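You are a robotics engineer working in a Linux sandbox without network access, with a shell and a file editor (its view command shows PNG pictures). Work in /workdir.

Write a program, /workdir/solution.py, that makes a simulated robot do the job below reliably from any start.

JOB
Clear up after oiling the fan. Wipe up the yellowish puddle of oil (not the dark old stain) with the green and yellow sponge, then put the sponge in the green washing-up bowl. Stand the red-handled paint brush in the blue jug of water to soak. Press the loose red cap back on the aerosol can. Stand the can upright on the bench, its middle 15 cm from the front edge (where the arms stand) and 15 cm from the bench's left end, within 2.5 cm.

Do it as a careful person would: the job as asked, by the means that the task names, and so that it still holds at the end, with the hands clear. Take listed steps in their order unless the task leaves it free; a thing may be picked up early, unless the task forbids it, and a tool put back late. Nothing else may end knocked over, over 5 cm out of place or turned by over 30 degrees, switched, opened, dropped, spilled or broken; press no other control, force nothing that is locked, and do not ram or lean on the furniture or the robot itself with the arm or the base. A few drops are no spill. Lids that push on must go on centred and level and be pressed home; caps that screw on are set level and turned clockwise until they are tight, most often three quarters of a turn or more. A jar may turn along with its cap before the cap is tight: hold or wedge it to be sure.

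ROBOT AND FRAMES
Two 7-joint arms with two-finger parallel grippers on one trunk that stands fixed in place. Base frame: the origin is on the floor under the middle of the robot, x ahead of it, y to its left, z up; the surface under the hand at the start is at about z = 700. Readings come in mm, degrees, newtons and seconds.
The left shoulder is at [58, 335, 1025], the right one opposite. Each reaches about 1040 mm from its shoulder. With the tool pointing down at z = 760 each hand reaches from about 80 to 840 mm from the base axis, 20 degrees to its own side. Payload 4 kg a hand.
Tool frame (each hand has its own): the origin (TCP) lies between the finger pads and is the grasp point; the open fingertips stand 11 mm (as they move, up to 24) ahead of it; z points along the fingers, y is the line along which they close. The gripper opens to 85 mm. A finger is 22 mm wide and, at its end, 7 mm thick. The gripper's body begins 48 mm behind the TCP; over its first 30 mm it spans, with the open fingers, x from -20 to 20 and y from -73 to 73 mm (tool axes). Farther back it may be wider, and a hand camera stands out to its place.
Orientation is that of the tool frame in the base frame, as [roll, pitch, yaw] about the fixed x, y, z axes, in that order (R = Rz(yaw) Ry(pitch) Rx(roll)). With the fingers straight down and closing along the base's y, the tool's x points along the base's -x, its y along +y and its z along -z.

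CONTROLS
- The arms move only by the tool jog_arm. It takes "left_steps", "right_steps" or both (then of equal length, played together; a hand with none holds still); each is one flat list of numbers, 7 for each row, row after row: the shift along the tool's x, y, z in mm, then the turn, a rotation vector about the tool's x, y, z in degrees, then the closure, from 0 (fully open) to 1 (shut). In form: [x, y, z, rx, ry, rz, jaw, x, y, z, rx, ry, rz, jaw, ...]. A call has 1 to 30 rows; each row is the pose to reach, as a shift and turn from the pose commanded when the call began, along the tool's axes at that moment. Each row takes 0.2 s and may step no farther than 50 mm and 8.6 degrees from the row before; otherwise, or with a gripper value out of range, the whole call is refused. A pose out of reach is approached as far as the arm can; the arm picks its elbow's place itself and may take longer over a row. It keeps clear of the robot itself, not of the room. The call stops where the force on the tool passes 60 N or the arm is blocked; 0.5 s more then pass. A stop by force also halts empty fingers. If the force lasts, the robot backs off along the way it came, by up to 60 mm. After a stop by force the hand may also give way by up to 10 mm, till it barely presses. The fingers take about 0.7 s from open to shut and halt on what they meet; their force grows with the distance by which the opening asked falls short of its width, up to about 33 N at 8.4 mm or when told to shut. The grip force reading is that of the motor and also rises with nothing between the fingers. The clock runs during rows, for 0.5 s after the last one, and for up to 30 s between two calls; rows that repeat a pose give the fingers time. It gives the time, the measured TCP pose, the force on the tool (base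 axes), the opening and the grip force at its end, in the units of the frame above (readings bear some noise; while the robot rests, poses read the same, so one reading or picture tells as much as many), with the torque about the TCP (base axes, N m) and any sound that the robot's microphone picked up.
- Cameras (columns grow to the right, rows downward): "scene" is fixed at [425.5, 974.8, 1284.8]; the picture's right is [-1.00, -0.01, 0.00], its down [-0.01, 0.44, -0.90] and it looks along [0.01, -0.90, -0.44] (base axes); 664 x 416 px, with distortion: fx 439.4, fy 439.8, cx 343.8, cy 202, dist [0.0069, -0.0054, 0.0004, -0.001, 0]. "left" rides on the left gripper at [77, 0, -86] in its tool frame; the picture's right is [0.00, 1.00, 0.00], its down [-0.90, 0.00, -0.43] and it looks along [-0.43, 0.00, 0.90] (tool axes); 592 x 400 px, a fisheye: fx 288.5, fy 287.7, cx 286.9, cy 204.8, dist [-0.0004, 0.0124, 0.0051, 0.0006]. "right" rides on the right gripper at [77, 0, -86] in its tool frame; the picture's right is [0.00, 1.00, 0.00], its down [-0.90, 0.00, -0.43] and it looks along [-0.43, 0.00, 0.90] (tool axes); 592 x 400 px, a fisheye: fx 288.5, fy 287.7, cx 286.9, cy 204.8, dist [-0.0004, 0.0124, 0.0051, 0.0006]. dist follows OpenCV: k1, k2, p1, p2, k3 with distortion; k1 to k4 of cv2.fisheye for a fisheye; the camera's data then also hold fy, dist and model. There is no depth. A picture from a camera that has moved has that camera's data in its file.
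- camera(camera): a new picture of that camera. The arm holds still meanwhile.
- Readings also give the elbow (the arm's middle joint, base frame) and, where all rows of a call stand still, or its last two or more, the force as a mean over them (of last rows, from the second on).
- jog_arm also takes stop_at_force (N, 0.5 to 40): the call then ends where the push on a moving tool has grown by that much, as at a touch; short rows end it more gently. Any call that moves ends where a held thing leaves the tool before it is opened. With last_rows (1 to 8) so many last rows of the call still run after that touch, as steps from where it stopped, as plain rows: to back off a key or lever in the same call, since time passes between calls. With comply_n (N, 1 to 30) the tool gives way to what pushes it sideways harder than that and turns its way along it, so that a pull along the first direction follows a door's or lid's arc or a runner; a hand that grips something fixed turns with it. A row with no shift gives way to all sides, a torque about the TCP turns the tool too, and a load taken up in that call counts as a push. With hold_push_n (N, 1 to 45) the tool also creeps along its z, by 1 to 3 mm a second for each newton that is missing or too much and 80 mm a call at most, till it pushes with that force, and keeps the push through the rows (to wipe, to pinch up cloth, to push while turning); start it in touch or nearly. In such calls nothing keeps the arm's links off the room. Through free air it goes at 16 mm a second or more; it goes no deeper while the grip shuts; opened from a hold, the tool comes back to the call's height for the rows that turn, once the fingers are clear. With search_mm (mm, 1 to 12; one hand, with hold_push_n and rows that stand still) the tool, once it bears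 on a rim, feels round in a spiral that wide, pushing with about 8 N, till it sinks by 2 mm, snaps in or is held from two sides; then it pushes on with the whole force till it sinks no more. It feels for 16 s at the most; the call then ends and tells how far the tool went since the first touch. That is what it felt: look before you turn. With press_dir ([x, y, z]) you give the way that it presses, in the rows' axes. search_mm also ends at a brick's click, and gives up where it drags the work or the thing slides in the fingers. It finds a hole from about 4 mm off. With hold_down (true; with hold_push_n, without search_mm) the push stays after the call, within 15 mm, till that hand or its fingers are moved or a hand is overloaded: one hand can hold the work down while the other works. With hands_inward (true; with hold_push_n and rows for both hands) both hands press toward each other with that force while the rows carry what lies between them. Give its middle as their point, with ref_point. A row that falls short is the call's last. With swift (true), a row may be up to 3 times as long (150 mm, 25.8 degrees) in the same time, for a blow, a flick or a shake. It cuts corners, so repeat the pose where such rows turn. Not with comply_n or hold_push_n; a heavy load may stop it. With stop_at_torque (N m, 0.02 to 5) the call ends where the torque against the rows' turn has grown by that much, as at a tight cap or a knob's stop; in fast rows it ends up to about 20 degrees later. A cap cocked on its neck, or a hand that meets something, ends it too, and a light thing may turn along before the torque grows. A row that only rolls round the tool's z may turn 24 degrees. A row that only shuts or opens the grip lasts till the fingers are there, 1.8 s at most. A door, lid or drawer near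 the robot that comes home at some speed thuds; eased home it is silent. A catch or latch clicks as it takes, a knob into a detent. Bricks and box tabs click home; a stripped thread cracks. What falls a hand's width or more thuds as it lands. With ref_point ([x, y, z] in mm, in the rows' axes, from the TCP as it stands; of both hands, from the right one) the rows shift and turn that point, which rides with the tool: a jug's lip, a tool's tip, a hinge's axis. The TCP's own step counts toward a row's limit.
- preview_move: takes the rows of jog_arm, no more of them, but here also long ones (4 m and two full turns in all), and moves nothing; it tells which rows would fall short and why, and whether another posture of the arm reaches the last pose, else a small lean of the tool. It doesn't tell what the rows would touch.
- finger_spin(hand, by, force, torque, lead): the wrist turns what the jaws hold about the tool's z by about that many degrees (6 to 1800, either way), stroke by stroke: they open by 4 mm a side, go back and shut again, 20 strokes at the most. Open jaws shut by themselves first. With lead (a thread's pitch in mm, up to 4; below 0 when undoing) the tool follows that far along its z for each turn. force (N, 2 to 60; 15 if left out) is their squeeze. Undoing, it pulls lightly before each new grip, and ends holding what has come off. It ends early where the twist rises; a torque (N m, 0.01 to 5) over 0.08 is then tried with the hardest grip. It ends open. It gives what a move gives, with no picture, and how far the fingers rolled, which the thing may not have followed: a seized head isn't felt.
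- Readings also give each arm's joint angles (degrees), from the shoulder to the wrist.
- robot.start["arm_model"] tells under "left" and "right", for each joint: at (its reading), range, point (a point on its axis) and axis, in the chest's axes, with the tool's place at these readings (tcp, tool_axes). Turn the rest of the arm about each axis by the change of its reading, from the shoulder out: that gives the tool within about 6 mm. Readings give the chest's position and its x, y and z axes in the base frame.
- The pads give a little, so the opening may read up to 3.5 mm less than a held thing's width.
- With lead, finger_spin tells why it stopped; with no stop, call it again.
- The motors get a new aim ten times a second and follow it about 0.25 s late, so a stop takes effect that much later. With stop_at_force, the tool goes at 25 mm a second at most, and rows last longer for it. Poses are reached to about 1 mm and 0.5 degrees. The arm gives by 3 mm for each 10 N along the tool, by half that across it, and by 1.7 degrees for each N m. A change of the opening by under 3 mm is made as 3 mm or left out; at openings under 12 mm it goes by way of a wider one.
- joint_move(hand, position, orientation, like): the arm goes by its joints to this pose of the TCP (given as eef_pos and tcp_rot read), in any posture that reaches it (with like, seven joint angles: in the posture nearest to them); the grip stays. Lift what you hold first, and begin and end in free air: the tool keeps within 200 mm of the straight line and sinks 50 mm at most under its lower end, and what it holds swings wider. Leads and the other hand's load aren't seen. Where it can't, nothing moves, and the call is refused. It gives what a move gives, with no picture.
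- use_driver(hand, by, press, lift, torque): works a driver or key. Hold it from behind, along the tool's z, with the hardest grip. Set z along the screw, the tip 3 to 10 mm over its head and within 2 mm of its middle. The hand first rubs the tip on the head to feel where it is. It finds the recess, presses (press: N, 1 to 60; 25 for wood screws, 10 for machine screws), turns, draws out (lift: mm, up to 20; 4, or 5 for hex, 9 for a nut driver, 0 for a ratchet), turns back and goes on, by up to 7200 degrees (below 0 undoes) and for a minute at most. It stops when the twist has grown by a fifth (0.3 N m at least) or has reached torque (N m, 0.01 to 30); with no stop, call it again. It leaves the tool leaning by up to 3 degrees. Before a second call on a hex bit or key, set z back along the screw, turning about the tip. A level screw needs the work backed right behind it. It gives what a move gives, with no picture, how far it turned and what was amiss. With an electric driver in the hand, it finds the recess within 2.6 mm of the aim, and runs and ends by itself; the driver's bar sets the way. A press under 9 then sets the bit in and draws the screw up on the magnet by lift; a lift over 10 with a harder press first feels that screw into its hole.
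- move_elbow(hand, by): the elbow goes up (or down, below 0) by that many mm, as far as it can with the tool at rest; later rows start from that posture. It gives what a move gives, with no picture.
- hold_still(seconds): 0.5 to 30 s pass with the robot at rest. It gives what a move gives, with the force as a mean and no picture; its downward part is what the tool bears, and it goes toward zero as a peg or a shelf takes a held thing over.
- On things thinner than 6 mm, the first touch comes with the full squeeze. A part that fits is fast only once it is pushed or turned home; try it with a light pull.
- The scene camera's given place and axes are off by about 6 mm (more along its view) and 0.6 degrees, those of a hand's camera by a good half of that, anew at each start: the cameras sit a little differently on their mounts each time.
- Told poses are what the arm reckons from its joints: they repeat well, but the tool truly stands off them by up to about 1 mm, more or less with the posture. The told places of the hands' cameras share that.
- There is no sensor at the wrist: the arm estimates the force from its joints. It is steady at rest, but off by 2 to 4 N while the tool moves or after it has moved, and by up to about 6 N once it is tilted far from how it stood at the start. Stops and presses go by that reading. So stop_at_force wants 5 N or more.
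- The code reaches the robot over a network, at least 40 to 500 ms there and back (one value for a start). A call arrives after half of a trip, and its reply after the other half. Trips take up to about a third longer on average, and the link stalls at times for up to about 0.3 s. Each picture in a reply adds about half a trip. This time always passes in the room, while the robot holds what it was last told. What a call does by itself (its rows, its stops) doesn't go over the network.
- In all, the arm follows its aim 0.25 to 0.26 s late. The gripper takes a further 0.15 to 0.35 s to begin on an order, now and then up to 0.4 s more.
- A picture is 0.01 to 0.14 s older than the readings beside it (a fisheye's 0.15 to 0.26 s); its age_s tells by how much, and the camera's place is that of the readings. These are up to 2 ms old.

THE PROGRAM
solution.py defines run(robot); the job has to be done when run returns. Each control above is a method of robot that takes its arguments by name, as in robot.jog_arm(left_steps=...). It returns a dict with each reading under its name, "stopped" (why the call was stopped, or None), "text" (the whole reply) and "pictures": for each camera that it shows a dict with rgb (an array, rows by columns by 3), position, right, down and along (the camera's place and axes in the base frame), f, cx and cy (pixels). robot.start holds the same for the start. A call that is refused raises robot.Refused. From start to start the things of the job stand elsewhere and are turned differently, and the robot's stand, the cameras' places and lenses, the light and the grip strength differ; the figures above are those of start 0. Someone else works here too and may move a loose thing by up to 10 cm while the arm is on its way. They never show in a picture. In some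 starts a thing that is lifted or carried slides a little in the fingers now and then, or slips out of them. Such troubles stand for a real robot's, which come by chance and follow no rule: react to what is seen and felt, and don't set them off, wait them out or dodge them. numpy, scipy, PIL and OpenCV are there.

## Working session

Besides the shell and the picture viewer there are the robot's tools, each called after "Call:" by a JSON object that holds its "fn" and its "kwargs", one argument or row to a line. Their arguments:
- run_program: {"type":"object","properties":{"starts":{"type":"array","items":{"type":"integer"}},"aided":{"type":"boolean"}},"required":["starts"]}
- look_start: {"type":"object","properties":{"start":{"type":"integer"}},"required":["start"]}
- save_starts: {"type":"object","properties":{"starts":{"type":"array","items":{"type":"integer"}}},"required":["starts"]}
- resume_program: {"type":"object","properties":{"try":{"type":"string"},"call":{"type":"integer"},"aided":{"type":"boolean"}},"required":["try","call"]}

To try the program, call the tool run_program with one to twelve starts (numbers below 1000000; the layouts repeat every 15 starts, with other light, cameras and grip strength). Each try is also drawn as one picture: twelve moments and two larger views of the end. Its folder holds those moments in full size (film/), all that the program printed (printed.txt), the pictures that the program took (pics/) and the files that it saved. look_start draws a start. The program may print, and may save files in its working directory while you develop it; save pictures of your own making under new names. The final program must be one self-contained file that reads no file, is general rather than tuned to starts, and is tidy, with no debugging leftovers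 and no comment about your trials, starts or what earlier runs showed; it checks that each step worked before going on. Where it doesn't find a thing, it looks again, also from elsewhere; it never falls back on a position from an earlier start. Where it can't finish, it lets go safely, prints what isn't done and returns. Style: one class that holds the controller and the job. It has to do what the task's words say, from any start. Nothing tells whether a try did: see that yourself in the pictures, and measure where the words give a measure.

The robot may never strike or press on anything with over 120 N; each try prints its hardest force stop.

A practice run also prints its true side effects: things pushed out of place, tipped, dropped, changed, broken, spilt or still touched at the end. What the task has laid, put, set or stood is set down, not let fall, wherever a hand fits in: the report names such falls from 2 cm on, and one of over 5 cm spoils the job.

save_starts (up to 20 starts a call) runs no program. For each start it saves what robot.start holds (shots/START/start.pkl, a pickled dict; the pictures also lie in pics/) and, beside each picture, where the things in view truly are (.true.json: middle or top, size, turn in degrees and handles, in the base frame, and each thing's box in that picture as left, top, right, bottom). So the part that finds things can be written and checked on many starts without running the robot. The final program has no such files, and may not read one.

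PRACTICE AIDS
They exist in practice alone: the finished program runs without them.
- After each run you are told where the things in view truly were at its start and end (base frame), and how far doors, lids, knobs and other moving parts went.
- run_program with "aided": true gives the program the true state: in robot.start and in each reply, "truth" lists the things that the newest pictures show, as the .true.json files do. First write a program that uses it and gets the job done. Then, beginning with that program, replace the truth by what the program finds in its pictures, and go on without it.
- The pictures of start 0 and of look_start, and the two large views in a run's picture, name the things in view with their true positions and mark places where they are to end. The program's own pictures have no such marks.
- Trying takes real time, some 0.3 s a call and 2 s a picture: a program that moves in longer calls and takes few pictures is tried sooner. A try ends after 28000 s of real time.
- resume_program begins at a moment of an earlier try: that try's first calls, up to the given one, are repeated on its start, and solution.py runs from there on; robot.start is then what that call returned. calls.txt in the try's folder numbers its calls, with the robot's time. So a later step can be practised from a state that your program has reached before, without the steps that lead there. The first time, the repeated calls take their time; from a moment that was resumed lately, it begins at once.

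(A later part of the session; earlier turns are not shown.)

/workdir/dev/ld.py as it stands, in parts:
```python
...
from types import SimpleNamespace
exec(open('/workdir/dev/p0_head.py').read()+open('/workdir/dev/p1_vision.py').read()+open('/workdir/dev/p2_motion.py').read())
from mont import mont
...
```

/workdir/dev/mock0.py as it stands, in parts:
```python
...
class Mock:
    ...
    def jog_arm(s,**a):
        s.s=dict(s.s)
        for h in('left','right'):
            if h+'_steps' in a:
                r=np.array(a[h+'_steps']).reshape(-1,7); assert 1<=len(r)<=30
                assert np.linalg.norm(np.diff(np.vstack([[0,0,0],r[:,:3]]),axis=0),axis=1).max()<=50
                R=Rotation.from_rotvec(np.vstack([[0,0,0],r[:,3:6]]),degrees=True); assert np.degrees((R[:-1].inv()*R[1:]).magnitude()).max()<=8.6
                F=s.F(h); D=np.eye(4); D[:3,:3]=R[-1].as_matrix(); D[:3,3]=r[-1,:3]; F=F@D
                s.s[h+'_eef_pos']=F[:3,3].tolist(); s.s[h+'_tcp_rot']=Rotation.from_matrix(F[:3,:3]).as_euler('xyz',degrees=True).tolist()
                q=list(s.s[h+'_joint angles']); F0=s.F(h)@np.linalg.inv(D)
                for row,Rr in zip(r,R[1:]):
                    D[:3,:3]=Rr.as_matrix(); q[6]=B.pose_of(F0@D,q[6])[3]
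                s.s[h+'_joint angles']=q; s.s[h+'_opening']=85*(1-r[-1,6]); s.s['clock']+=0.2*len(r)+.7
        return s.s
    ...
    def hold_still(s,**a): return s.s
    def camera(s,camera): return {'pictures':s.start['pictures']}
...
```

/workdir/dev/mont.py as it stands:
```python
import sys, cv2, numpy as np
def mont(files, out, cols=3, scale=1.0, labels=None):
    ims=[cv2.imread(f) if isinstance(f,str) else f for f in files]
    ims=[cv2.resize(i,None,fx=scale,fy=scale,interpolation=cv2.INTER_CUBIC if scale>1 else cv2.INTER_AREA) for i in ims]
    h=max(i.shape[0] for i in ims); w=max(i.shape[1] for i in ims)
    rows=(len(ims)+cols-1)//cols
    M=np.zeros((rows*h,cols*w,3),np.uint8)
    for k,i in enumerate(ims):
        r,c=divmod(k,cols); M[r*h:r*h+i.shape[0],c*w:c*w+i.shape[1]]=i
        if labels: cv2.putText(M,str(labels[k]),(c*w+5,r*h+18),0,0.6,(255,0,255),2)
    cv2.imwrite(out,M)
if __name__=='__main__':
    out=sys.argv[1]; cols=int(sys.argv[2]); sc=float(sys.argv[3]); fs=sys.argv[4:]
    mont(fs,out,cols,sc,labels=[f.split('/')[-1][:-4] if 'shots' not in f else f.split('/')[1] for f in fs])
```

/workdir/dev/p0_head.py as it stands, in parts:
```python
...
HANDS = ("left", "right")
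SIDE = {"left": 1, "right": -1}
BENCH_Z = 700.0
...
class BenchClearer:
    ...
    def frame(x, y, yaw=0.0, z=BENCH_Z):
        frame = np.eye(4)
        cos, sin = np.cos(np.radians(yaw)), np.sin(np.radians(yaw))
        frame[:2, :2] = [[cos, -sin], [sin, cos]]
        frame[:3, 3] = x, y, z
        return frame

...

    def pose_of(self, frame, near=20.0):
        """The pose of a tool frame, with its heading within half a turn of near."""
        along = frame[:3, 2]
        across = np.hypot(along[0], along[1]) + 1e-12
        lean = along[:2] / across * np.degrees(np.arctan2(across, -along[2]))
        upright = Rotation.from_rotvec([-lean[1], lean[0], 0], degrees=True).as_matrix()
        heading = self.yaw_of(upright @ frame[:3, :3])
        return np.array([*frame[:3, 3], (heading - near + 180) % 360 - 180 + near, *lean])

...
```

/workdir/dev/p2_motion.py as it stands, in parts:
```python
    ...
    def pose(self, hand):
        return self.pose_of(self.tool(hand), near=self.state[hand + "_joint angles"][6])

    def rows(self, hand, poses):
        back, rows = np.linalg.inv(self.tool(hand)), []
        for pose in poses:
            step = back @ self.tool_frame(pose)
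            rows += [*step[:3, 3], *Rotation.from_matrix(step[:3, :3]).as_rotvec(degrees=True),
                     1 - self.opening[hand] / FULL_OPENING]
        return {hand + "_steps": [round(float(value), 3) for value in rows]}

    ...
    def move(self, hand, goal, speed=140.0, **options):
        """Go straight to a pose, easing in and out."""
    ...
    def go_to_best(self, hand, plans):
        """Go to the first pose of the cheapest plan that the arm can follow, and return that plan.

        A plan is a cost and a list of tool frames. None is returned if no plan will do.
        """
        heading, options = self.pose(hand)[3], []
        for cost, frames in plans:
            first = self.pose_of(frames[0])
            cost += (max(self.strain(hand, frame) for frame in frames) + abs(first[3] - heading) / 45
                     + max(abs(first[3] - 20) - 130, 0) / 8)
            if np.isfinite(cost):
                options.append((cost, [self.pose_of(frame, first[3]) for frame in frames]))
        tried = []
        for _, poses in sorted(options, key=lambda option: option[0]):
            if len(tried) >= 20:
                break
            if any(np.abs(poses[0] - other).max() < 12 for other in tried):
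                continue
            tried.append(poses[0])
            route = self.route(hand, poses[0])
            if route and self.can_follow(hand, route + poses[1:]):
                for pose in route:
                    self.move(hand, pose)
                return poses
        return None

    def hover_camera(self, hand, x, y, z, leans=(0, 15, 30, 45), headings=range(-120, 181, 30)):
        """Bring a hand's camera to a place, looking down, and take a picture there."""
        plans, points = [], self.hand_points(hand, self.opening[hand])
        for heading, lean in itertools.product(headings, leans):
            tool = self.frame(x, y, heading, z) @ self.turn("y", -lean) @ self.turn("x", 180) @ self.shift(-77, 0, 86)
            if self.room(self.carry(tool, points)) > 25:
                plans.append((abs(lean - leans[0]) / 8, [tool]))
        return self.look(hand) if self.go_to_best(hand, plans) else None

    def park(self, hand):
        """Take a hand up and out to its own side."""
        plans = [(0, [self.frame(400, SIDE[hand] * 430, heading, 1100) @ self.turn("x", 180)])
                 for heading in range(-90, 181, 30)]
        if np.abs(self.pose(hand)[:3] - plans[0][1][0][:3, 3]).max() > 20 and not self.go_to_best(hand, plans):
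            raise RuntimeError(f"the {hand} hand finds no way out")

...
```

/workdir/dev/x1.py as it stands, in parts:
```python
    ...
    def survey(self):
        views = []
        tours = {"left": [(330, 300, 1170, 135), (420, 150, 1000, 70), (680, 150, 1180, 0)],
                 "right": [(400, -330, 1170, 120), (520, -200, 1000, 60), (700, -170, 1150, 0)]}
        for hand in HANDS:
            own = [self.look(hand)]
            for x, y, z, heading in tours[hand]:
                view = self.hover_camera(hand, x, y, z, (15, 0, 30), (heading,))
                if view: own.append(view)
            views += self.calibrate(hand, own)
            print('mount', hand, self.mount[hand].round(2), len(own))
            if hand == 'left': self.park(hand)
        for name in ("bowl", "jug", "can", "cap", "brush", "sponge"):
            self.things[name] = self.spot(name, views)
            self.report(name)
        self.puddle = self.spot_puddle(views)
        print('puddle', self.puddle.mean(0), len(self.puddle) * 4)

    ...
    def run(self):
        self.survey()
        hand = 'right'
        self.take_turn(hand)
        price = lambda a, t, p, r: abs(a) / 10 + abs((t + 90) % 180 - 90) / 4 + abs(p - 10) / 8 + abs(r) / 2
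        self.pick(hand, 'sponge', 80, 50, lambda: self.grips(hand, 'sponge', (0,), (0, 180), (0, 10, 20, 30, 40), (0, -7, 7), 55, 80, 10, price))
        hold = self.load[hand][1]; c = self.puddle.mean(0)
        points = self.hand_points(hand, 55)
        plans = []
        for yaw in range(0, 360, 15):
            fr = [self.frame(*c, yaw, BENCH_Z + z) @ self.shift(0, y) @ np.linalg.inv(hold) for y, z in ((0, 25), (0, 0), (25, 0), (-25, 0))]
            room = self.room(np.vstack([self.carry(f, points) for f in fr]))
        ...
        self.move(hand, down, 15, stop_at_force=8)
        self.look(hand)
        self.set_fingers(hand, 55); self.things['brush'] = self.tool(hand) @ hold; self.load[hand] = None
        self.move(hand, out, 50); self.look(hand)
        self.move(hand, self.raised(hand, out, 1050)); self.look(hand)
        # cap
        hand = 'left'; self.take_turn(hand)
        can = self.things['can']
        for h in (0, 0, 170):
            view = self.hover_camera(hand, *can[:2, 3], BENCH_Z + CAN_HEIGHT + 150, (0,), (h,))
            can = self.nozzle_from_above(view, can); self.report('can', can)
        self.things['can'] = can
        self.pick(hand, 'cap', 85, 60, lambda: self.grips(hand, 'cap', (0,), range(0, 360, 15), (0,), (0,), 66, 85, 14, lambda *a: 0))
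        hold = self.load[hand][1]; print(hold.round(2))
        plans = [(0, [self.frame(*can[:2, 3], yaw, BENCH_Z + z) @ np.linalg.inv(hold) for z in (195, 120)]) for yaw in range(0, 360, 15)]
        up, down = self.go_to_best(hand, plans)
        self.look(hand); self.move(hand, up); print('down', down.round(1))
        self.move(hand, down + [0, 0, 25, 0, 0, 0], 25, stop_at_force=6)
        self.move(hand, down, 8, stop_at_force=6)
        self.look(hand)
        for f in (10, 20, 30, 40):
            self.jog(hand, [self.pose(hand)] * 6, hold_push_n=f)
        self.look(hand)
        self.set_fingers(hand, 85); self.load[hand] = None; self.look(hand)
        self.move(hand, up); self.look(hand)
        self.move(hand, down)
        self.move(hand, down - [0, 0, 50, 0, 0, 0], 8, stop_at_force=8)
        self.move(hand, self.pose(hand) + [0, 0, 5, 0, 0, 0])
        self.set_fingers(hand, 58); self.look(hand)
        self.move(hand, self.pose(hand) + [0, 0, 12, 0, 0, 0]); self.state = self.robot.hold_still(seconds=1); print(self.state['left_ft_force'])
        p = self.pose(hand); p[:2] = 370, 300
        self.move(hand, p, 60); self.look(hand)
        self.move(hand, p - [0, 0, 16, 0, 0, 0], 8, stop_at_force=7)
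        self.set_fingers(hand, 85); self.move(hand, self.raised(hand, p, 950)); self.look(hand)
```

View /workdir/dev/m1.png

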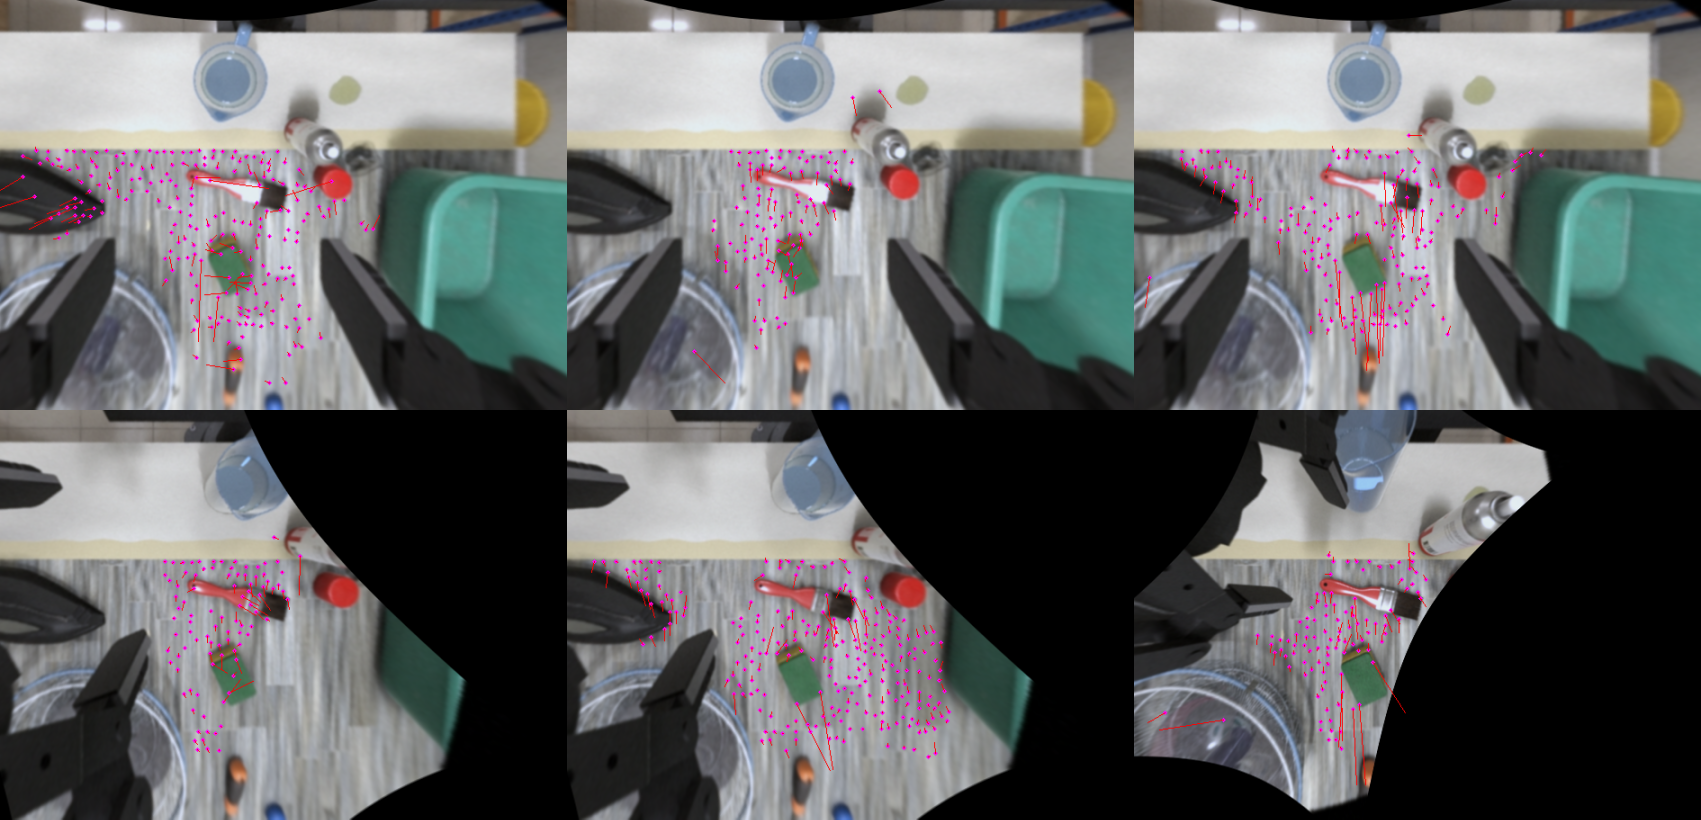

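```bash
cd /workdir; python3 - <<'E'
import re
p='dev/p2_motion.py'; s=open(p).read()
s=s.replace('''near=self.state[hand + "_joint angles"][6])''','''-SIDE[hand] * self.state[hand + "_joint angles"][6])''')
s=s.replace('first = self.pose_of(frames[0])','first = self.pose_of(frames[0], -20 * SIDE[hand])').replace('abs(first[3] - 20) - 130','abs(first[3] + 20 * SIDE[hand]) - 130')
s=s.replace('headings=range(-120, 181, 30)','headings=range(0, 360, 30)').replace('for heading in range(-90, 181, 30)]','for heading in range(0, 360, 30)]')
open(p,'w').write(s)
p='dev/p0_head.py'; s=open(p).read()
s=s.replace('def pose_of(self, frame, near=20.0)','def pose_of(self, frame, near)'); open(p,'w').write(s)
s=open('dev/x1.py').read()
s=s.replace('''"left": [(330, 300, 1170, 135), (420, 150, 1000, 70), (680, 150, 1180, 0)]''','''"left": [(330, 280, 1170, -130), (520, -40, 1020, -70), (680, 60, 1180, 0)]''')
s=s.replace('for hand in HANDS:\n            own','for hand in HANDS[::-1]:\n            own').replace("if hand == 'left': self.park(hand)","if hand == 'right': self.park(hand)")
a=s.index("        hand = 'right'\n"); b=s.index('        # cap\n')
s=s[:a]+"        off = {213: 0, 124: 3, 188: 6}[round(self.robot.start['left_eef_pos'][1])]; print('OFF', off)\n"+s[b:]
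s=s.replace("for h in (0, 0, 170):","for h in (0, 0, -150):")
s=s.replace("self.frame(*can[:2, 3], yaw, BENCH_Z + z) @ np","self.frame(*(can[:2, 3] + [off, 0]), yaw, BENCH_Z + z) @ np").replace("p[:2] = 370, 300","p[:2] = 370, 200")
s=s.replace("        self.move(hand, down - [0, 0, 50, 0, 0, 0], 8, stop_at_force=8)","        self.move(hand, down - [0, 0, 50, 0, 0, 0], 8, stop_at_force=6)")
open('dev/x2.py','w').write(s)
s=open('dev/mock0.py').read().replace("q[6]=B.pose_of(F0@D,q[6])[3]","q[6]=-S.SIDE[h]*B.pose_of(F0@D,-S.SIDE[h]*q[6])[3]"); open('dev/mock0.py','w').write(s)
E
cat dev/p0_head.py dev/p1_vision.py dev/p2_motion.py dev/x2.py dev/tail.py > solution.py; for s in 0 1 4; do python3 dev/mock0.py $s | tail -1; done
```

```text
#77 look left pic22
#78 look left pic22
#76 look left pic22
```

Call:
{"fn": "run_program", "kwargs": {
  "starts": [0,1,4],
  "aided": true
}}

```text
start 0: the program crashed; ended at 110 s after 62 calls; force stops 0; side effects: none; picture: runs/004_start0/film.png
truly, at the start (base frame, mm): sponge middle [726.0, -188.0, 716.0]; washing up bowl middle [666.0, 276.0, 775.0], turned -5.0 degrees; paint brush middle [561.0, -172.0, 708.0], turned 76.0 degrees; measuring jug middle [313.0, -190.0, 772.0], turned 163.0 degrees; penetrating oil can middle [441.0, -35.0, 781.0], turned -79.0 degrees; clear left end of the bench top [475.0, 180.0, 700.0], turned -90.0 degrees
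truly, at the end (base frame, mm): sponge middle [726.0, -188.0, 716.0]; washing up bowl middle [666.0, 276.0, 775.0], turned -5.0 degrees; paint brush middle [561.0, -172.0, 708.0], turned 76.0 degrees; measuring jug middle [313.0, -190.0, 772.0], turned 163.0 degrees; penetrating oil can middle [441.0, -35.0, 781.0], turned -78.0 degrees; clear left end of the bench top [475.0, 180.0, 700.0], turned -90.0 degrees; lid middle [441.0, -35.0, 854.0], turned -94.0 degrees; fourth rim clip of the small front guard middle [697.0, -373.0, 779.0], turned to 70.0 degrees (shut 0.0, open 70.0)
truly, parts that move: fourth rim clip of the small front guard turns from 0 (shut) to 70 (open) degrees: 70 at the start, 70 to 70 on the way, 70 at the end; fifth rim clip of the small front guard turns from 0 (shut) to 70 (open) degrees: 70 at the start, 70 to 70 on the way, 70 at the end; third rim clip of the small front guard turns from 0 (shut) to 70 (open) degrees: 70 at the start, 70 to 70 on the way, 70 at the end
2.8] o62.7 g7.5  
#45 look left pic14
[[-2.60e-01 -9.70e-01  0.00e+00 -1.10e-01]
 [-9.70e-01  2.60e-01 -0.00e+00 -3.00e-02]
 [ 0.00e+00 -0.00e+00 -1.00e+00  3.19e+01]
 [ 0.00e+00  0.00e+00  0.00e+00  1.00e+00]]
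#47 84s/121 l [540.7, 31.3, 930.0, -97.6, 0.1, -0.0] F[-1.3, -0.5, -2.1] o62.7 g6.6  
#48 86s/125 l [440.6, -34.9, 930.0, -104.7, 0.1, 0.1] F[-1.1, -1.5, -0.5] o62.7 g7.4  
#49 87s/127 l [440.6, -36.1, 926.9, -105.2, 0.0, -0.0] F[-1.6, -0.5, -1.1] o62.7 g7.2  
#50 look left pic15
#51 89s/131 l [440.5, -35.0, 926.9, -105.2, 0.0, -0.0] F[-1.7, -0.7, -1.1] o62.7 g7.5  
down [ 4.406e+02 -3.510e+01  8.519e+02 -1.049e+02  1.000e-01 -0.000e+00]
#52 92s/137 l [441.1, -34.5, 876.6, -104.9, -0.1, -0.2] F[0.1, -0.6, -1.0] o65.2 g17.7 {'stop_at_force': 6} 
#53 96s/143 l [441.0, -34.8, 862.6, -104.9, 0.3, -0.1] F[-1.5, 0.5, 0.6] o65.2 g17.6 {'stop_at_force': 6} {'stopped': "stopped in row 13 (left hand): the force on the tool changed by as much as was asked; the commanded pose now lies on the row's line, as far along as the tool got", 'stopped in row 13 (left hand)': "the force on the tool changed by as much as was asked; the commanded pose now lies on the row's line, as far along as the tool got"}
#54 look left pic16
#55 98s/148 l [441.2, -34.9, 862.3, -104.8, 0.4, -0.1] F[-2.2, 2.5, 10.1] o65.2 g18.3 {'hold_push_n': 10} 
#56 100s/152 l [440.9, -35.7, 847.3, -105.0, 0.6, -0.3] F[-2.5, 1.6, 7.2] o64.7 g17.3 {'hold_push_n': 20} 
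#57 102s/156 l [441.4, -36.1, 845.9, -105.1, -0.3, -0.0] F[-4.1, 6.0, 29.7] o64.7 g17.3 {'hold_push_n': 30} 
#58 104s/162 l [440.8, -36.2, 844.1, -105.1, -0.8, 0.2] F[-6.8, 7.7, 38.9] o67.2 g21.7 {'hold_push_n': 40} 
#59 look left pic17
#60 108s/169 l [441.9, -36.1, 846.0, -105.2, -1.0, -0.0] F[-0.4, -0.2, -1.7] o85.1 g0.1  
#61 look left pic18
#62 110s/173 l [437.2, -34.1, 901.3, -104.3, 1.5, -0.3] F[-1.8, -0.3, -2.8] o85.1 g0.0  
Traceback (most recent call last):
  File "solution.py", line 733, in run
    Traced(Counting(robot)).run()
    ~~~~~~~~~~~~~~~~~~~~~~~~~~~^^
  File "solution.py", line 682, in run
    self.move(hand, up); self.look(hand)
    ~~~~~~~~~^^^^^^^^^^
  File "solution.py", line 450, in move
    raise RuntimeError(f"the {hand} hand fell short of its aim")
RuntimeError: the left hand fell short of its aim

start 1: the program crashed; ended at 95 s after 62 calls; force stops 0; side effects: none; picture: runs/004_start1/film.png
truly, at the start (base frame, mm): sponge middle [747.0, -282.0, 716.0]; washing up bowl middle [871.0, 189.0, 775.0], turned 102.0 degrees; paint brush middle [648.0, -246.0, 708.0], turned -140.0 degrees; measuring jug middle [386.0, -356.0, 772.0], turned 25.0 degrees; penetrating oil can middle [489.0, -152.0, 781.0], turned 167.0 degrees; clear left end of the bench top [525.0, 80.0, 700.0], turned -90.0 degrees
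truly, at the end (base frame, mm): sponge middle [747.0, -282.0, 716.0]; washing up bowl middle [871.0, 189.0, 775.0], turned 102.0 degrees; paint brush middle [648.0, -246.0, 708.0], turned -140.0 degrees; measuring jug middle [386.0, -356.0, 772.0], turned 25.0 degrees; penetrating oil can middle [492.0, -153.0, 781.0], turned 166.0 degrees; clear left end of the bench top [525.0, 80.0, 700.0], turned -90.0 degrees; lid middle [492.0, -153.0, 853.0], turned -79.0 degrees; fourth rim clip of the small front guard middle [747.0, -473.0, 779.0], turned to 70.0 degrees (shut 0.0, open 70.0)
truly, parts that move: fourth rim clip of the small front guard turns from 0 (shut) to 70 (open) degrees: 70 at the start, 70 to 70 on the way, 70 at the end
.0] F[0.2, 1.0, -0.6] o62.8 g6.6  
#45 look left pic14
[[-2.6e-01 -9.7e-01 -0.0e+00  2.5e-01]
 [-9.7e-01  2.6e-01 -0.0e+00 -3.0e-02]
 [ 0.0e+00 -0.0e+00 -1.0e+00  3.2e+01]
 [ 0.0e+00  0.0e+00  0.0e+00  1.0e+00]]
#47 73s/109 l [589.8, -67.7, 930.5, -93.7, -0.2, 0.0] F[0.6, 0.3, -1.1] o62.8 g7.6  
#48 75s/112 l [492.5, -149.9, 929.1, -90.0, 0.3, 0.3] F[0.2, 2.1, -0.5] o62.8 g7.0  
#49 76s/114 l [492.5, -148.5, 927.2, -90.0, 0.1, -0.3] F[1.2, 0.6, -1.0] o62.8 g6.2  
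#50 look left pic15
#51 77s/116 l [492.0, -149.2, 926.7, -90.0, 0.2, 0.3] F[0.0, 1.0, -2.9] o62.8 g6.4  
down [ 4.924e+02 -1.490e+02  8.520e+02 -9.010e+01  2.000e-01 -0.000e+00]
#52 80s/122 l [493.3, -149.1, 877.7, -90.0, 0.1, -0.2] F[2.4, -0.5, 0.6] o65.1 g14.2 {'stop_at_force': 6} 
#53 83s/127 l [491.2, -149.2, 863.4, -90.0, 0.1, -0.3] F[0.3, 1.5, 2.5] o65.1 g14.7 {'stop_at_force': 6} {'stopped': "stopped in row 12 (left hand): the force on the tool changed by as much as was asked; the commanded pose now lies on the row's line, as far along as the tool got", 'stopped in row 12 (left hand)': "the force on the tool changed by as much as was asked; the commanded pose now lies on the row's line, as far along as the tool got"}
#54 look left pic16
#55 85s/133 l [492.2, -149.6, 862.9, -90.1, 0.3, -0.2] F[-2.2, 2.7, 10.0] o65.1 g14.5 {'hold_push_n': 10} 
#56 87s/136 l [491.5, -151.0, 850.4, -90.2, 0.3, -0.3] F[-3.7, 0.0, 11.4] o64.9 g14.6 {'hold_push_n': 20} {'heard': 'snap'}
#57 88s/140 l [492.3, -152.0, 846.1, -90.3, 0.1, -0.9] F[-7.3, 5.2, 30.3] o64.9 g19.4 {'hold_push_n': 30} 
#58 90s/144 l [492.7, -152.5, 846.1, -90.4, 0.1, -1.1] F[-9.1, 8.3, 39.4] o64.9 g19.7 {'hold_push_n': 40} 
#59 look left pic17
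#60 93s/150 l [493.0, -152.2, 846.5, -90.4, -0.0, -1.1] F[-0.8, -1.1, -0.6] o85.1 g0.0  
#61 look left pic18
#62 95s/153 l [491.4, -147.5, 897.2, -89.5, 0.5, 1.0] F[0.0, -0.1, -0.5] o85.1 g0.1  
Traceback (most recent call last):
  File "solution.py", line 733, in run
    Traced(Counting(robot)).run()
    ~~~~~~~~~~~~~~~~~~~~~~~~~~~^^
  File "solution.py", line 682, in run
    self.move(hand, up); self.look(hand)
    ~~~~~~~~~^^^^^^^^^^
  File "solution.py", line 450, in move
    raise RuntimeError(f"the {hand} hand fell short of its aim")
RuntimeError: the left hand fell short of its aim

start 4: the program crashed; ended at 116 s after 61 calls; force stops 0; side effects: none; picture: runs/004_start4/film.png
truly, at the start (base frame, mm): sponge middle [638.0, -92.0, 716.0]; washing up bowl middle [833.0, 305.0, 775.0], turned 9.0 degrees; paint brush middle [660.0, -180.0, 708.0], turned 5.0 degrees; measuring jug middle [522.0, -334.0, 772.0], turned -170.0 degrees; penetrating oil can middle [405.0, -55.0, 781.0], turned 131.0 degrees; clear left end of the bench top [525.0, 180.0, 700.0], turned -90.0 degrees; lid middle [590.0, 30.0, 723.0], turned -90.0 degrees
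truly, at the end (base frame, mm): sponge middle [638.0, -92.0, 716.0]; washing up bowl middle [833.0, 305.0, 775.0], turned 9.0 degrees; paint brush middle [660.0, -180.0, 708.0], turned 5.0 degrees; measuring jug middle [522.0, -334.0, 772.0], turned -170.0 degrees; penetrating oil can middle [406.0, -57.0, 781.0], turned 134.0 degrees; clear left end of the bench top [525.0, 180.0, 700.0], turned -90.0 degrees; lid middle [406.0, -57.0, 854.0], turned -107.0 degrees
truly, parts that move: fourth rim clip of the small front guard turns from 0 (shut) to 70 (open) degrees: 70 at the start, 70 to 70 on the way, 70 at the end; third rim clip of the small front guard turns from 0 (shut) to 70 (open) degrees: 70 at the start, 70 to 70 on the way, 70 at the end
5s/120 l [590.3, 30.4, 815.9, -150.2, -0.1, 0.2] F[-0.3, -0.3, 0.5] o62.5 g8.8  
#44 look left pic14
[[-0.86 -0.5   0.    0.34]
 [-0.5   0.86 -0.   -0.24]
 [ 0.   -0.   -1.   32.9 ]
 [ 0.    0.    0.    1.  ]]
#46 88s/126 l [590.0, 30.2, 930.6, -150.2, -0.1, 0.2] F[-0.1, -0.1, -1.3] o62.5 g8.1  
#47 91s/131 l [410.2, -53.7, 929.7, -150.1, 0.3, -0.2] F[-0.6, -1.7, 0.9] o62.5 g9.0  
#48 92s/134 l [410.9, -54.2, 927.4, -149.6, -0.0, -0.4] F[-0.4, -0.9, 1.0] o62.5 g8.1  
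#49 look left pic15
#50 94s/138 l [410.9, -53.9, 927.8, -149.9, -0.2, -0.1] F[-1.0, -1.9, 0.3] o62.5 g8.3  
down [ 4.109e+02 -5.420e+01  8.529e+02 -1.498e+02  0.000e+00 -2.000e-01]
#51 97s/144 l [410.6, -54.6, 877.8, -149.9, 0.0, -0.4] F[0.5, -2.1, 0.4] o65.1 g23.6 {'stop_at_force': 6} 
#52 100s/149 l [411.1, -54.3, 863.9, -150.0, -0.4, -0.1] F[-1.3, -0.7, 1.4] o65.1 g22.9 {'stop_at_force': 6} {'stopped': "stopped in row 12 (left hand): the force on the tool changed by as much as was asked; the commanded pose now lies on the row's line, as far along as the tool got", 'stopped in row 12 (left hand)': "the force on the tool changed by as much as was asked; the commanded pose now lies on the row's line, as far along as the tool got"}
#53 look left pic16
#54 103s/155 l [411.6, -54.4, 863.9, -150.0, -0.1, -0.2] F[-3.2, 0.3, 8.4] o65.1 g23.6 {'hold_push_n': 10} 
#55 106s/159 l [411.3, -55.5, 852.9, -150.0, -0.2, -0.2] F[-3.7, 0.4, 12.0] o64.9 g22.7 {'hold_push_n': 20} 
#56 108s/163 l [410.5, -55.5, 846.5, -150.0, -0.7, 0.6] F[-5.5, 3.1, 29.2] o64.9 g22.2 {'hold_push_n': 30} 
#57 110s/168 l [410.6, -55.7, 846.1, -150.0, -1.0, 1.1] F[-6.0, 5.0, 39.5] o64.9 g22.4 {'hold_push_n': 40} 
#58 look left pic17
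#59 114s/176 l [410.7, -55.5, 846.6, -150.0, -1.0, 1.1] F[-0.5, -1.3, -0.3] o84.7 g0.0  
#60 look left pic18
#61 116s/179 l [410.6, -51.2, 904.5, -149.5, 1.1, -1.3] F[0.2, -1.3, 0.6] o84.7 g0.0  
Traceback (most recent call last):
  File "solution.py", line 733, in run
    Traced(Counting(robot)).run()
    ~~~~~~~~~~~~~~~~~~~~~~~~~~~^^
  File "solution.py", line 682, in run
    self.move(hand, up); self.look(hand)
    ~~~~~~~~~^^^^^^^^^^
  File "solution.py", line 450, in move
    raise RuntimeError(f"the {hand} hand fell short of its aim")
RuntimeError: the left hand fell short of its aim
```

```bash
cd /workdir; ls runs
```

```text
002_start0
003_start0
004_start0
004_start1
004_start4
```

```bash
cd /workdir; grep -h -E "heard|mount|can \[|cap \[|preview|OFF" runs/004_start*/printed.txt | cut -c1-150; python3 dev/mont.py dev/m1.png 4 0.75 $(ls runs/004_start0/pics/*t.png | tail -9 | sed -n '1p;3,4p;6,9p') $(ls runs/004_start4/pics/*t.png | tail -1)
cat > solution.py <<'E'
import numpy as np
def run(robot):
    print(list(robot.start)[-6:])
    def j(rows,**k):
        r=robot.jog_arm(left_steps=[float(v) for row in rows for v in row],**k)
        print(rows[-1],k,r['clock'],r['left_eef_pos'],r['left_tcp_rot'],r['left_ft_force'],r['left_opening'],[l for l in r['text'].split('\n') if not l.startswith(('left_','right_','chest','clock')) and 'joints allow' not in l]); return r
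    Z=lambda z,c=0:[0,0,z,0,0,0,c]
    j([Z(0)]*3)
    j([Z(-5)]); j([Z(-5)]); j([Z(-20)]); j([Z(0)]*3)
    r=j([Z(-20),Z(-40)])
    r=j([Z(0,1)]*5)
    robot.camera(camera='left')
    d=r['left_eef_pos'][2]-(877+24)
    j([Z((d+6)*k/20,1) for k in range(1,21)],stop_at_force=6)
    for f in (15,25,35,45,45): j([Z(0,1)]*6,hold_push_n=f)
    j([Z(0,1)]*3)
    j([Z(-10,1),Z(-30,1)]); r=j([Z(0,0)]*5)
    robot.camera(camera='left')
    d=r['left_eef_pos'][2]-825
    j([Z(d*k/30,0) for k in range(1,31)],stop_at_force=6)
    j([Z(-4,0)]*2)
    j([Z(0,.4)]*4)
    j([Z(-6,.4),Z(-12,.4)]); print(robot.hold_still(seconds=1)['left_ft_force'])
    robot.camera(camera='left'); robot.camera(camera='scene')
    j([Z(16*k/10,.4) for k in range(1,11)],stop_at_force=7)
    j([Z(0,0)]*4)
    j([Z(-30),Z(-60)])
E
```

```text
mount right [ 1.35  5.2   1.44  0.08 -0.01 -0.64] 4
mount left [-3.48 -0.7  -0.16  0.39 -0.04 -0.05] 4
   can [444. -36. 700.] 0.0 q 0.48
   cap [540.2  28.7 700. ] 7.3 q 0.9
OFF 0
   can [441.  -34.5 700. ] 0.0 q 0.58
   can [441.2 -34.8 700. ] 0.0 q 0.52
   can [440.8 -35.  700. ] 0.0 q 0.57
   cap [539.9  30.9 700. ] 7.3 q 0.89
mount right [ 4.32 -3.43  2.53  0.16 -0.07  0.23] 4
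mount left [ 2.78  0.85 -3.3   0.25 -0.29 -0.28] 4
   can [ 488. -154.  700.] 0.0 q 0.47
   cap [588.9 -69.6 700. ] 11.4 q 0.91
OFF 3
   can [ 489. -153.  700.] 0.0 q 0.5
   can [ 489.2 -153.   700. ] 0.0 q 0.52
   can [ 489.5 -149.2  700. ] 0.0 q 0.53
   cap [589.7 -67.5 700. ] 11.4 q 0.92
#56 87s/136 l [491.5, -151.0, 850.4, -90.2, 0.3, -0.3] F[-3.7, 0.0, 11.4] o64.9 g14.6 {'hold_push_n': 20} {'heard': 'snap'}
mount right [ 0.49 -3.82  4.03  0.21  0.08  0.04] 4
mount left [ 1.97  0.97 -4.44  0.04  0.08 -0.02] 4
   can [404. -56. 700.] 0.0 q 0.47
   cap [589.4  30.3 700. ] -0.3 q 0.91
OFF 6
   can [405.  -56.8 700. ] 0.0 q 0.5
   can [405. -57. 700.] 0.0 q 0.53
   can [404.8 -54.8 700. ] 0.0 q 0.5
   cap [589.9  30.5 700. ] -0.3 q 0.89
```

View /workdir/dev/m1.png

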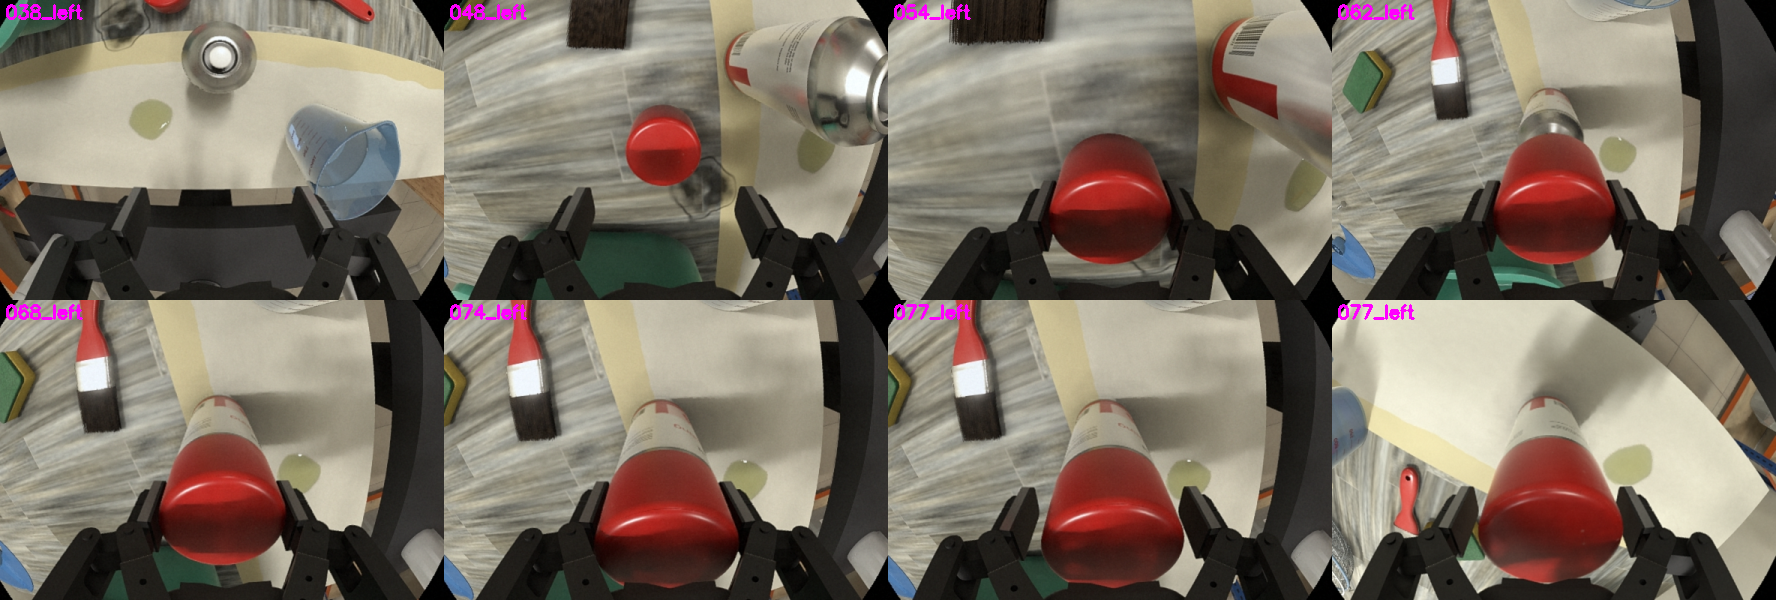

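Call:
{"fn": "resume_program", "kwargs": {
  "try": "004_start0",
  "call": 61,
  "aided": true
}}

```text
start 0: the program ran to its end; ended at 158 s after 28 calls; force stops 0; side effects: none; picture: runs/005_start0/film.png
truly, at the start (base frame, mm): sponge middle [726.0, -188.0, 716.0]; washing up bowl middle [666.0, 276.0, 775.0], turned -5.0 degrees; paint brush middle [561.0, -172.0, 708.0], turned 76.0 degrees; measuring jug middle [313.0, -190.0, 772.0], turned 163.0 degrees; penetrating oil can middle [441.0, -35.0, 781.0], turned -79.0 degrees; clear left end of the bench top [475.0, 180.0, 700.0], turned -90.0 degrees
truly, at the end (base frame, mm): sponge middle [726.0, -188.0, 716.0]; washing up bowl middle [666.0, 276.0, 775.0], turned -5.0 degrees; paint brush middle [561.0, -172.0, 708.0], turned 76.0 degrees; measuring jug middle [313.0, -190.0, 772.0], turned 163.0 degrees; penetrating oil can middle [441.0, -34.0, 781.0], turned -78.0 degrees; clear left end of the bench top [475.0, 180.0, 700.0], turned -90.0 degrees; lid middle [441.0, -34.0, 853.0], turned -94.0 degrees; fourth rim clip of the small front guard middle [697.0, -373.0, 779.0], turned to 70.0 degrees (shut 0.0, open 70.0)
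truly, parts that move: fourth rim clip of the small front guard turns from 0 (shut) to 70 (open) degrees: 70 at the start, 70 to 70 on the way, 70 at the end; fifth rim clip of the small front guard turns from 0 (shut) to 70 (open) degrees: 70 at the start, 70 to 70 on the way, 70 at the end; third rim clip of the small front guard turns from 0 (shut) to 70 (open) degrees: 70 at the start, 70 to 70 on the way, 70 at the end
.1] [-179.8, 0.1, -104.8] [0.6, -1.5, -2.0] 85.1 []
[0, 0, 0, 0, 0, 0, 0] {} 114.2 [440.6, -34.9, 850.9] [-179.8, 0.1, -104.8] [0.6, -1.6, -2.1] 85.1 []
[0, 0, -40, 0, 0, 0, 0] {} 115.4 [440.2, -34.6, 890.6] [-179.8, 0.1, -104.8] [-1.1, 0.2, -2.1] 85.1 []
[0, 0, 0, 0, 0, 0, 1] {} 117.6 [440.8, -35.0, 890.9] [-179.9, 0.1, -104.8] [-1.0, 0.0, 0.8] 61.3 []
[0, 0, -4.100000000000023, 0, 0, 0, 1] {'stop_at_force': 6} 122.8 [441.0, -34.6, 893.4] [-179.8, 0.1, -104.8] [-1.0, -1.5, -4.3] 61.3 []
[0, 0, 0, 0, 0, 0, 1] {'hold_push_n': 15} 124.8 [441.8, -35.3, 891.2] [-179.9, 0.1, -104.8] [-3.2, 4.0, 15.3] 61.3 []
[0, 0, 0, 0, 0, 0, 1] {'hold_push_n': 25} 126.8 [441.8, -35.5, 891.2] [-179.9, 0.1, -104.8] [-4.9, 6.1, 25.2] 61.3 []
[0, 0, 0, 0, 0, 0, 1] {'hold_push_n': 35} 128.8 [441.9, -35.5, 891.1] [-179.8, -0.1, -104.9] [-6.7, 8.3, 34.5] 61.3 []
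[0, 0, 0, 0, 0, 0, 1] {'hold_push_n': 45} 130.8 [442.3, -36.2, 891.1] [-179.9, -0.1, -105.0] [-8.3, 10.4, 45.9] 61.3 []
[0, 0, 0, 0, 0, 0, 1] {'hold_push_n': 45} 132.8 [442.3, -36.2, 891.0] [-179.8, -0.1, -105.0] [-8.7, 9.6, 44.5] 61.3 []
[0, 0, 0, 0, 0, 0, 1] {} 134.2 [442.3, -36.2, 891.0] [-179.8, -0.2, -105.0] [-8.5, 9.6, 44.2] 61.3 []
[0, 0, -30, 0, 0, 0, 1] {} 135.4 [440.7, -35.0, 891.1] [-179.7, 0.0, -104.8] [-0.3, -0.6, -3.2] 61.3 []
[0, 0, 0, 0, 0, 0, 0] {} 137.6 [440.5, -34.7, 892.5] [-179.8, 0.1, -104.8] [-0.3, -0.7, -1.5] 85.1 []
[0, 0, 67.5, 0, 0, 0, 0] {'stop_at_force': 6} 145.1 [440.3, -35.5, 827.8] [-179.9, 0.1, -104.8] [-1.1, 0.3, -0.3] 85.7 ["stopped in row 30 (left hand): the force on the tool changed by as much as was asked; the commanded pose now lies on the row's line, as far along as the tool got"]
[0, 0, -4, 0, 0, 0, 0] {} 146.2 [440.6, -35.5, 832.4] [-179.8, 0.0, -104.8] [-1.3, 0.5, -1.6] 85.1 []
[0, 0, 0, 0, 0, 0, 0.4] {} 148.4 [440.7, -35.4, 833.6] [-179.8, 0.0, -104.8] [-2.0, 0.5, 2.0] 76.7 []
[0, 0, -12, 0, 0, 0, 0.4] {} 149.8 [441.0, -34.9, 843.7] [-179.8, 0.1, -104.8] [-1.0, -0.8, -4.9] 75.6 []
[-1.1, -0.6, -5.0]
[0, 0, 16.0, 0, 0, 0, 0.4] {'stop_at_force': 7} 155.0 [440.9, -34.7, 834.1] [-179.9, 0.1, -104.8] [-0.4, -0.1, -3.2] 75.6 ["stopped in row 9 (left hand): the force on the tool changed by as much as was asked; the commanded pose now lies on the row's line, as far along as the tool got"]
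[0, 0, 0, 0, 0, 0, 0] {} 157.0 [441.0, -34.7, 834.2] [-179.9, 0.1, -104.8] [-0.5, 0.5, -0.6] 85.1 []
[0, 0, -60, 0, 0, 0, 0] {} 158.2 [440.1, -34.6, 894.4] [-179.9, 0.0, -104.8] [0.1, -0.9, -2.7] 85.1 []
```

```bash
cd /workdir; head -6 runs/005_start0/printed.txt | cut -c1-220; grep -c snap runs/005_start0/printed.txt runs/004_start*/printed.txt; grep -h -A8 "cap \[5[3-9]9.9" runs/004_start0/printed.txt | cut -c1-150;  python3 dev/mont.py dev/m1.png 4 0.75 $(ls runs/005_start0/pics/*.png | tail -4)
```

```text
['chest position', 'chest axes', 'taken', 'truth', 'pictures', 'arm_model']
[0, 0, 0, 0, 0, 0, 0] {} 109.7 [441.6, -35.9, 845.7] [179.0, -0.3, -105.2] [-0.4, -0.3, -1.7] 85.1 []
[0, 0, -5, 0, 0, 0, 0] {} 110.7 [441.1, -35.5, 828.0] [-179.8, 0.0, -104.8] [0.5, -1.3, 3.4] 85.7 ['heard: snap']
[0, 0, -5, 0, 0, 0, 0] {} 111.8 [440.5, -34.8, 830.4] [-179.8, 0.1, -104.8] [-0.2, -0.9, -1.5] 85.1 []
[0, 0, -20, 0, 0, 0, 0] {} 112.8 [440.9, -34.8, 851.1] [-179.8, 0.1, -104.8] [0.6, -1.5, -2.0] 85.1 []
[0, 0, 0, 0, 0, 0, 0] {} 114.2 [440.6, -34.9, 850.9] [-179.8, 0.1, -104.8] [0.6, -1.6, -2.1] 85.1 []
runs/005_start0/printed.txt:1
runs/004_start0/printed.txt:0
runs/004_start1/printed.txt:1
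runs/004_start4/printed.txt:0
   cap [539.9  30.9 700. ] 7.3 q 0.89
grip [539.9  30.9 731.7 -97.7  -0.    0. ]
#39 73s/103 l [540.7, 31.0, 816.6, -97.6, 0.1, -0.0] F[-1.1, -0.1, -0.1] o85.1 g0.1  
#40 74s/104 l [539.2, 30.7, 774.1, -97.6, 0.0, 0.1] F[-1.8, -0.9, -1.8] o85.1 g0.0  
#41 77s/107 l [539.9, 30.7, 731.5, -97.6, 0.1, 0.1] F[-0.9, -0.9, -1.0] o85.1 g0.1 {'stop_at_force': 12} 
#42 79s/111 l [539.8, 30.8, 731.9, -97.6, 0.1, -0.0] F[-1.0, -0.9, -0.6] o62.7 g7.5  
#43 look left pic13
#44 81s/115 l [540.3, 31.0, 816.9, -97.6, 0.1, -0.0] F[-0.3, 0.9, -2.8] o62.7 g7.5  
#45 look left pic14
```

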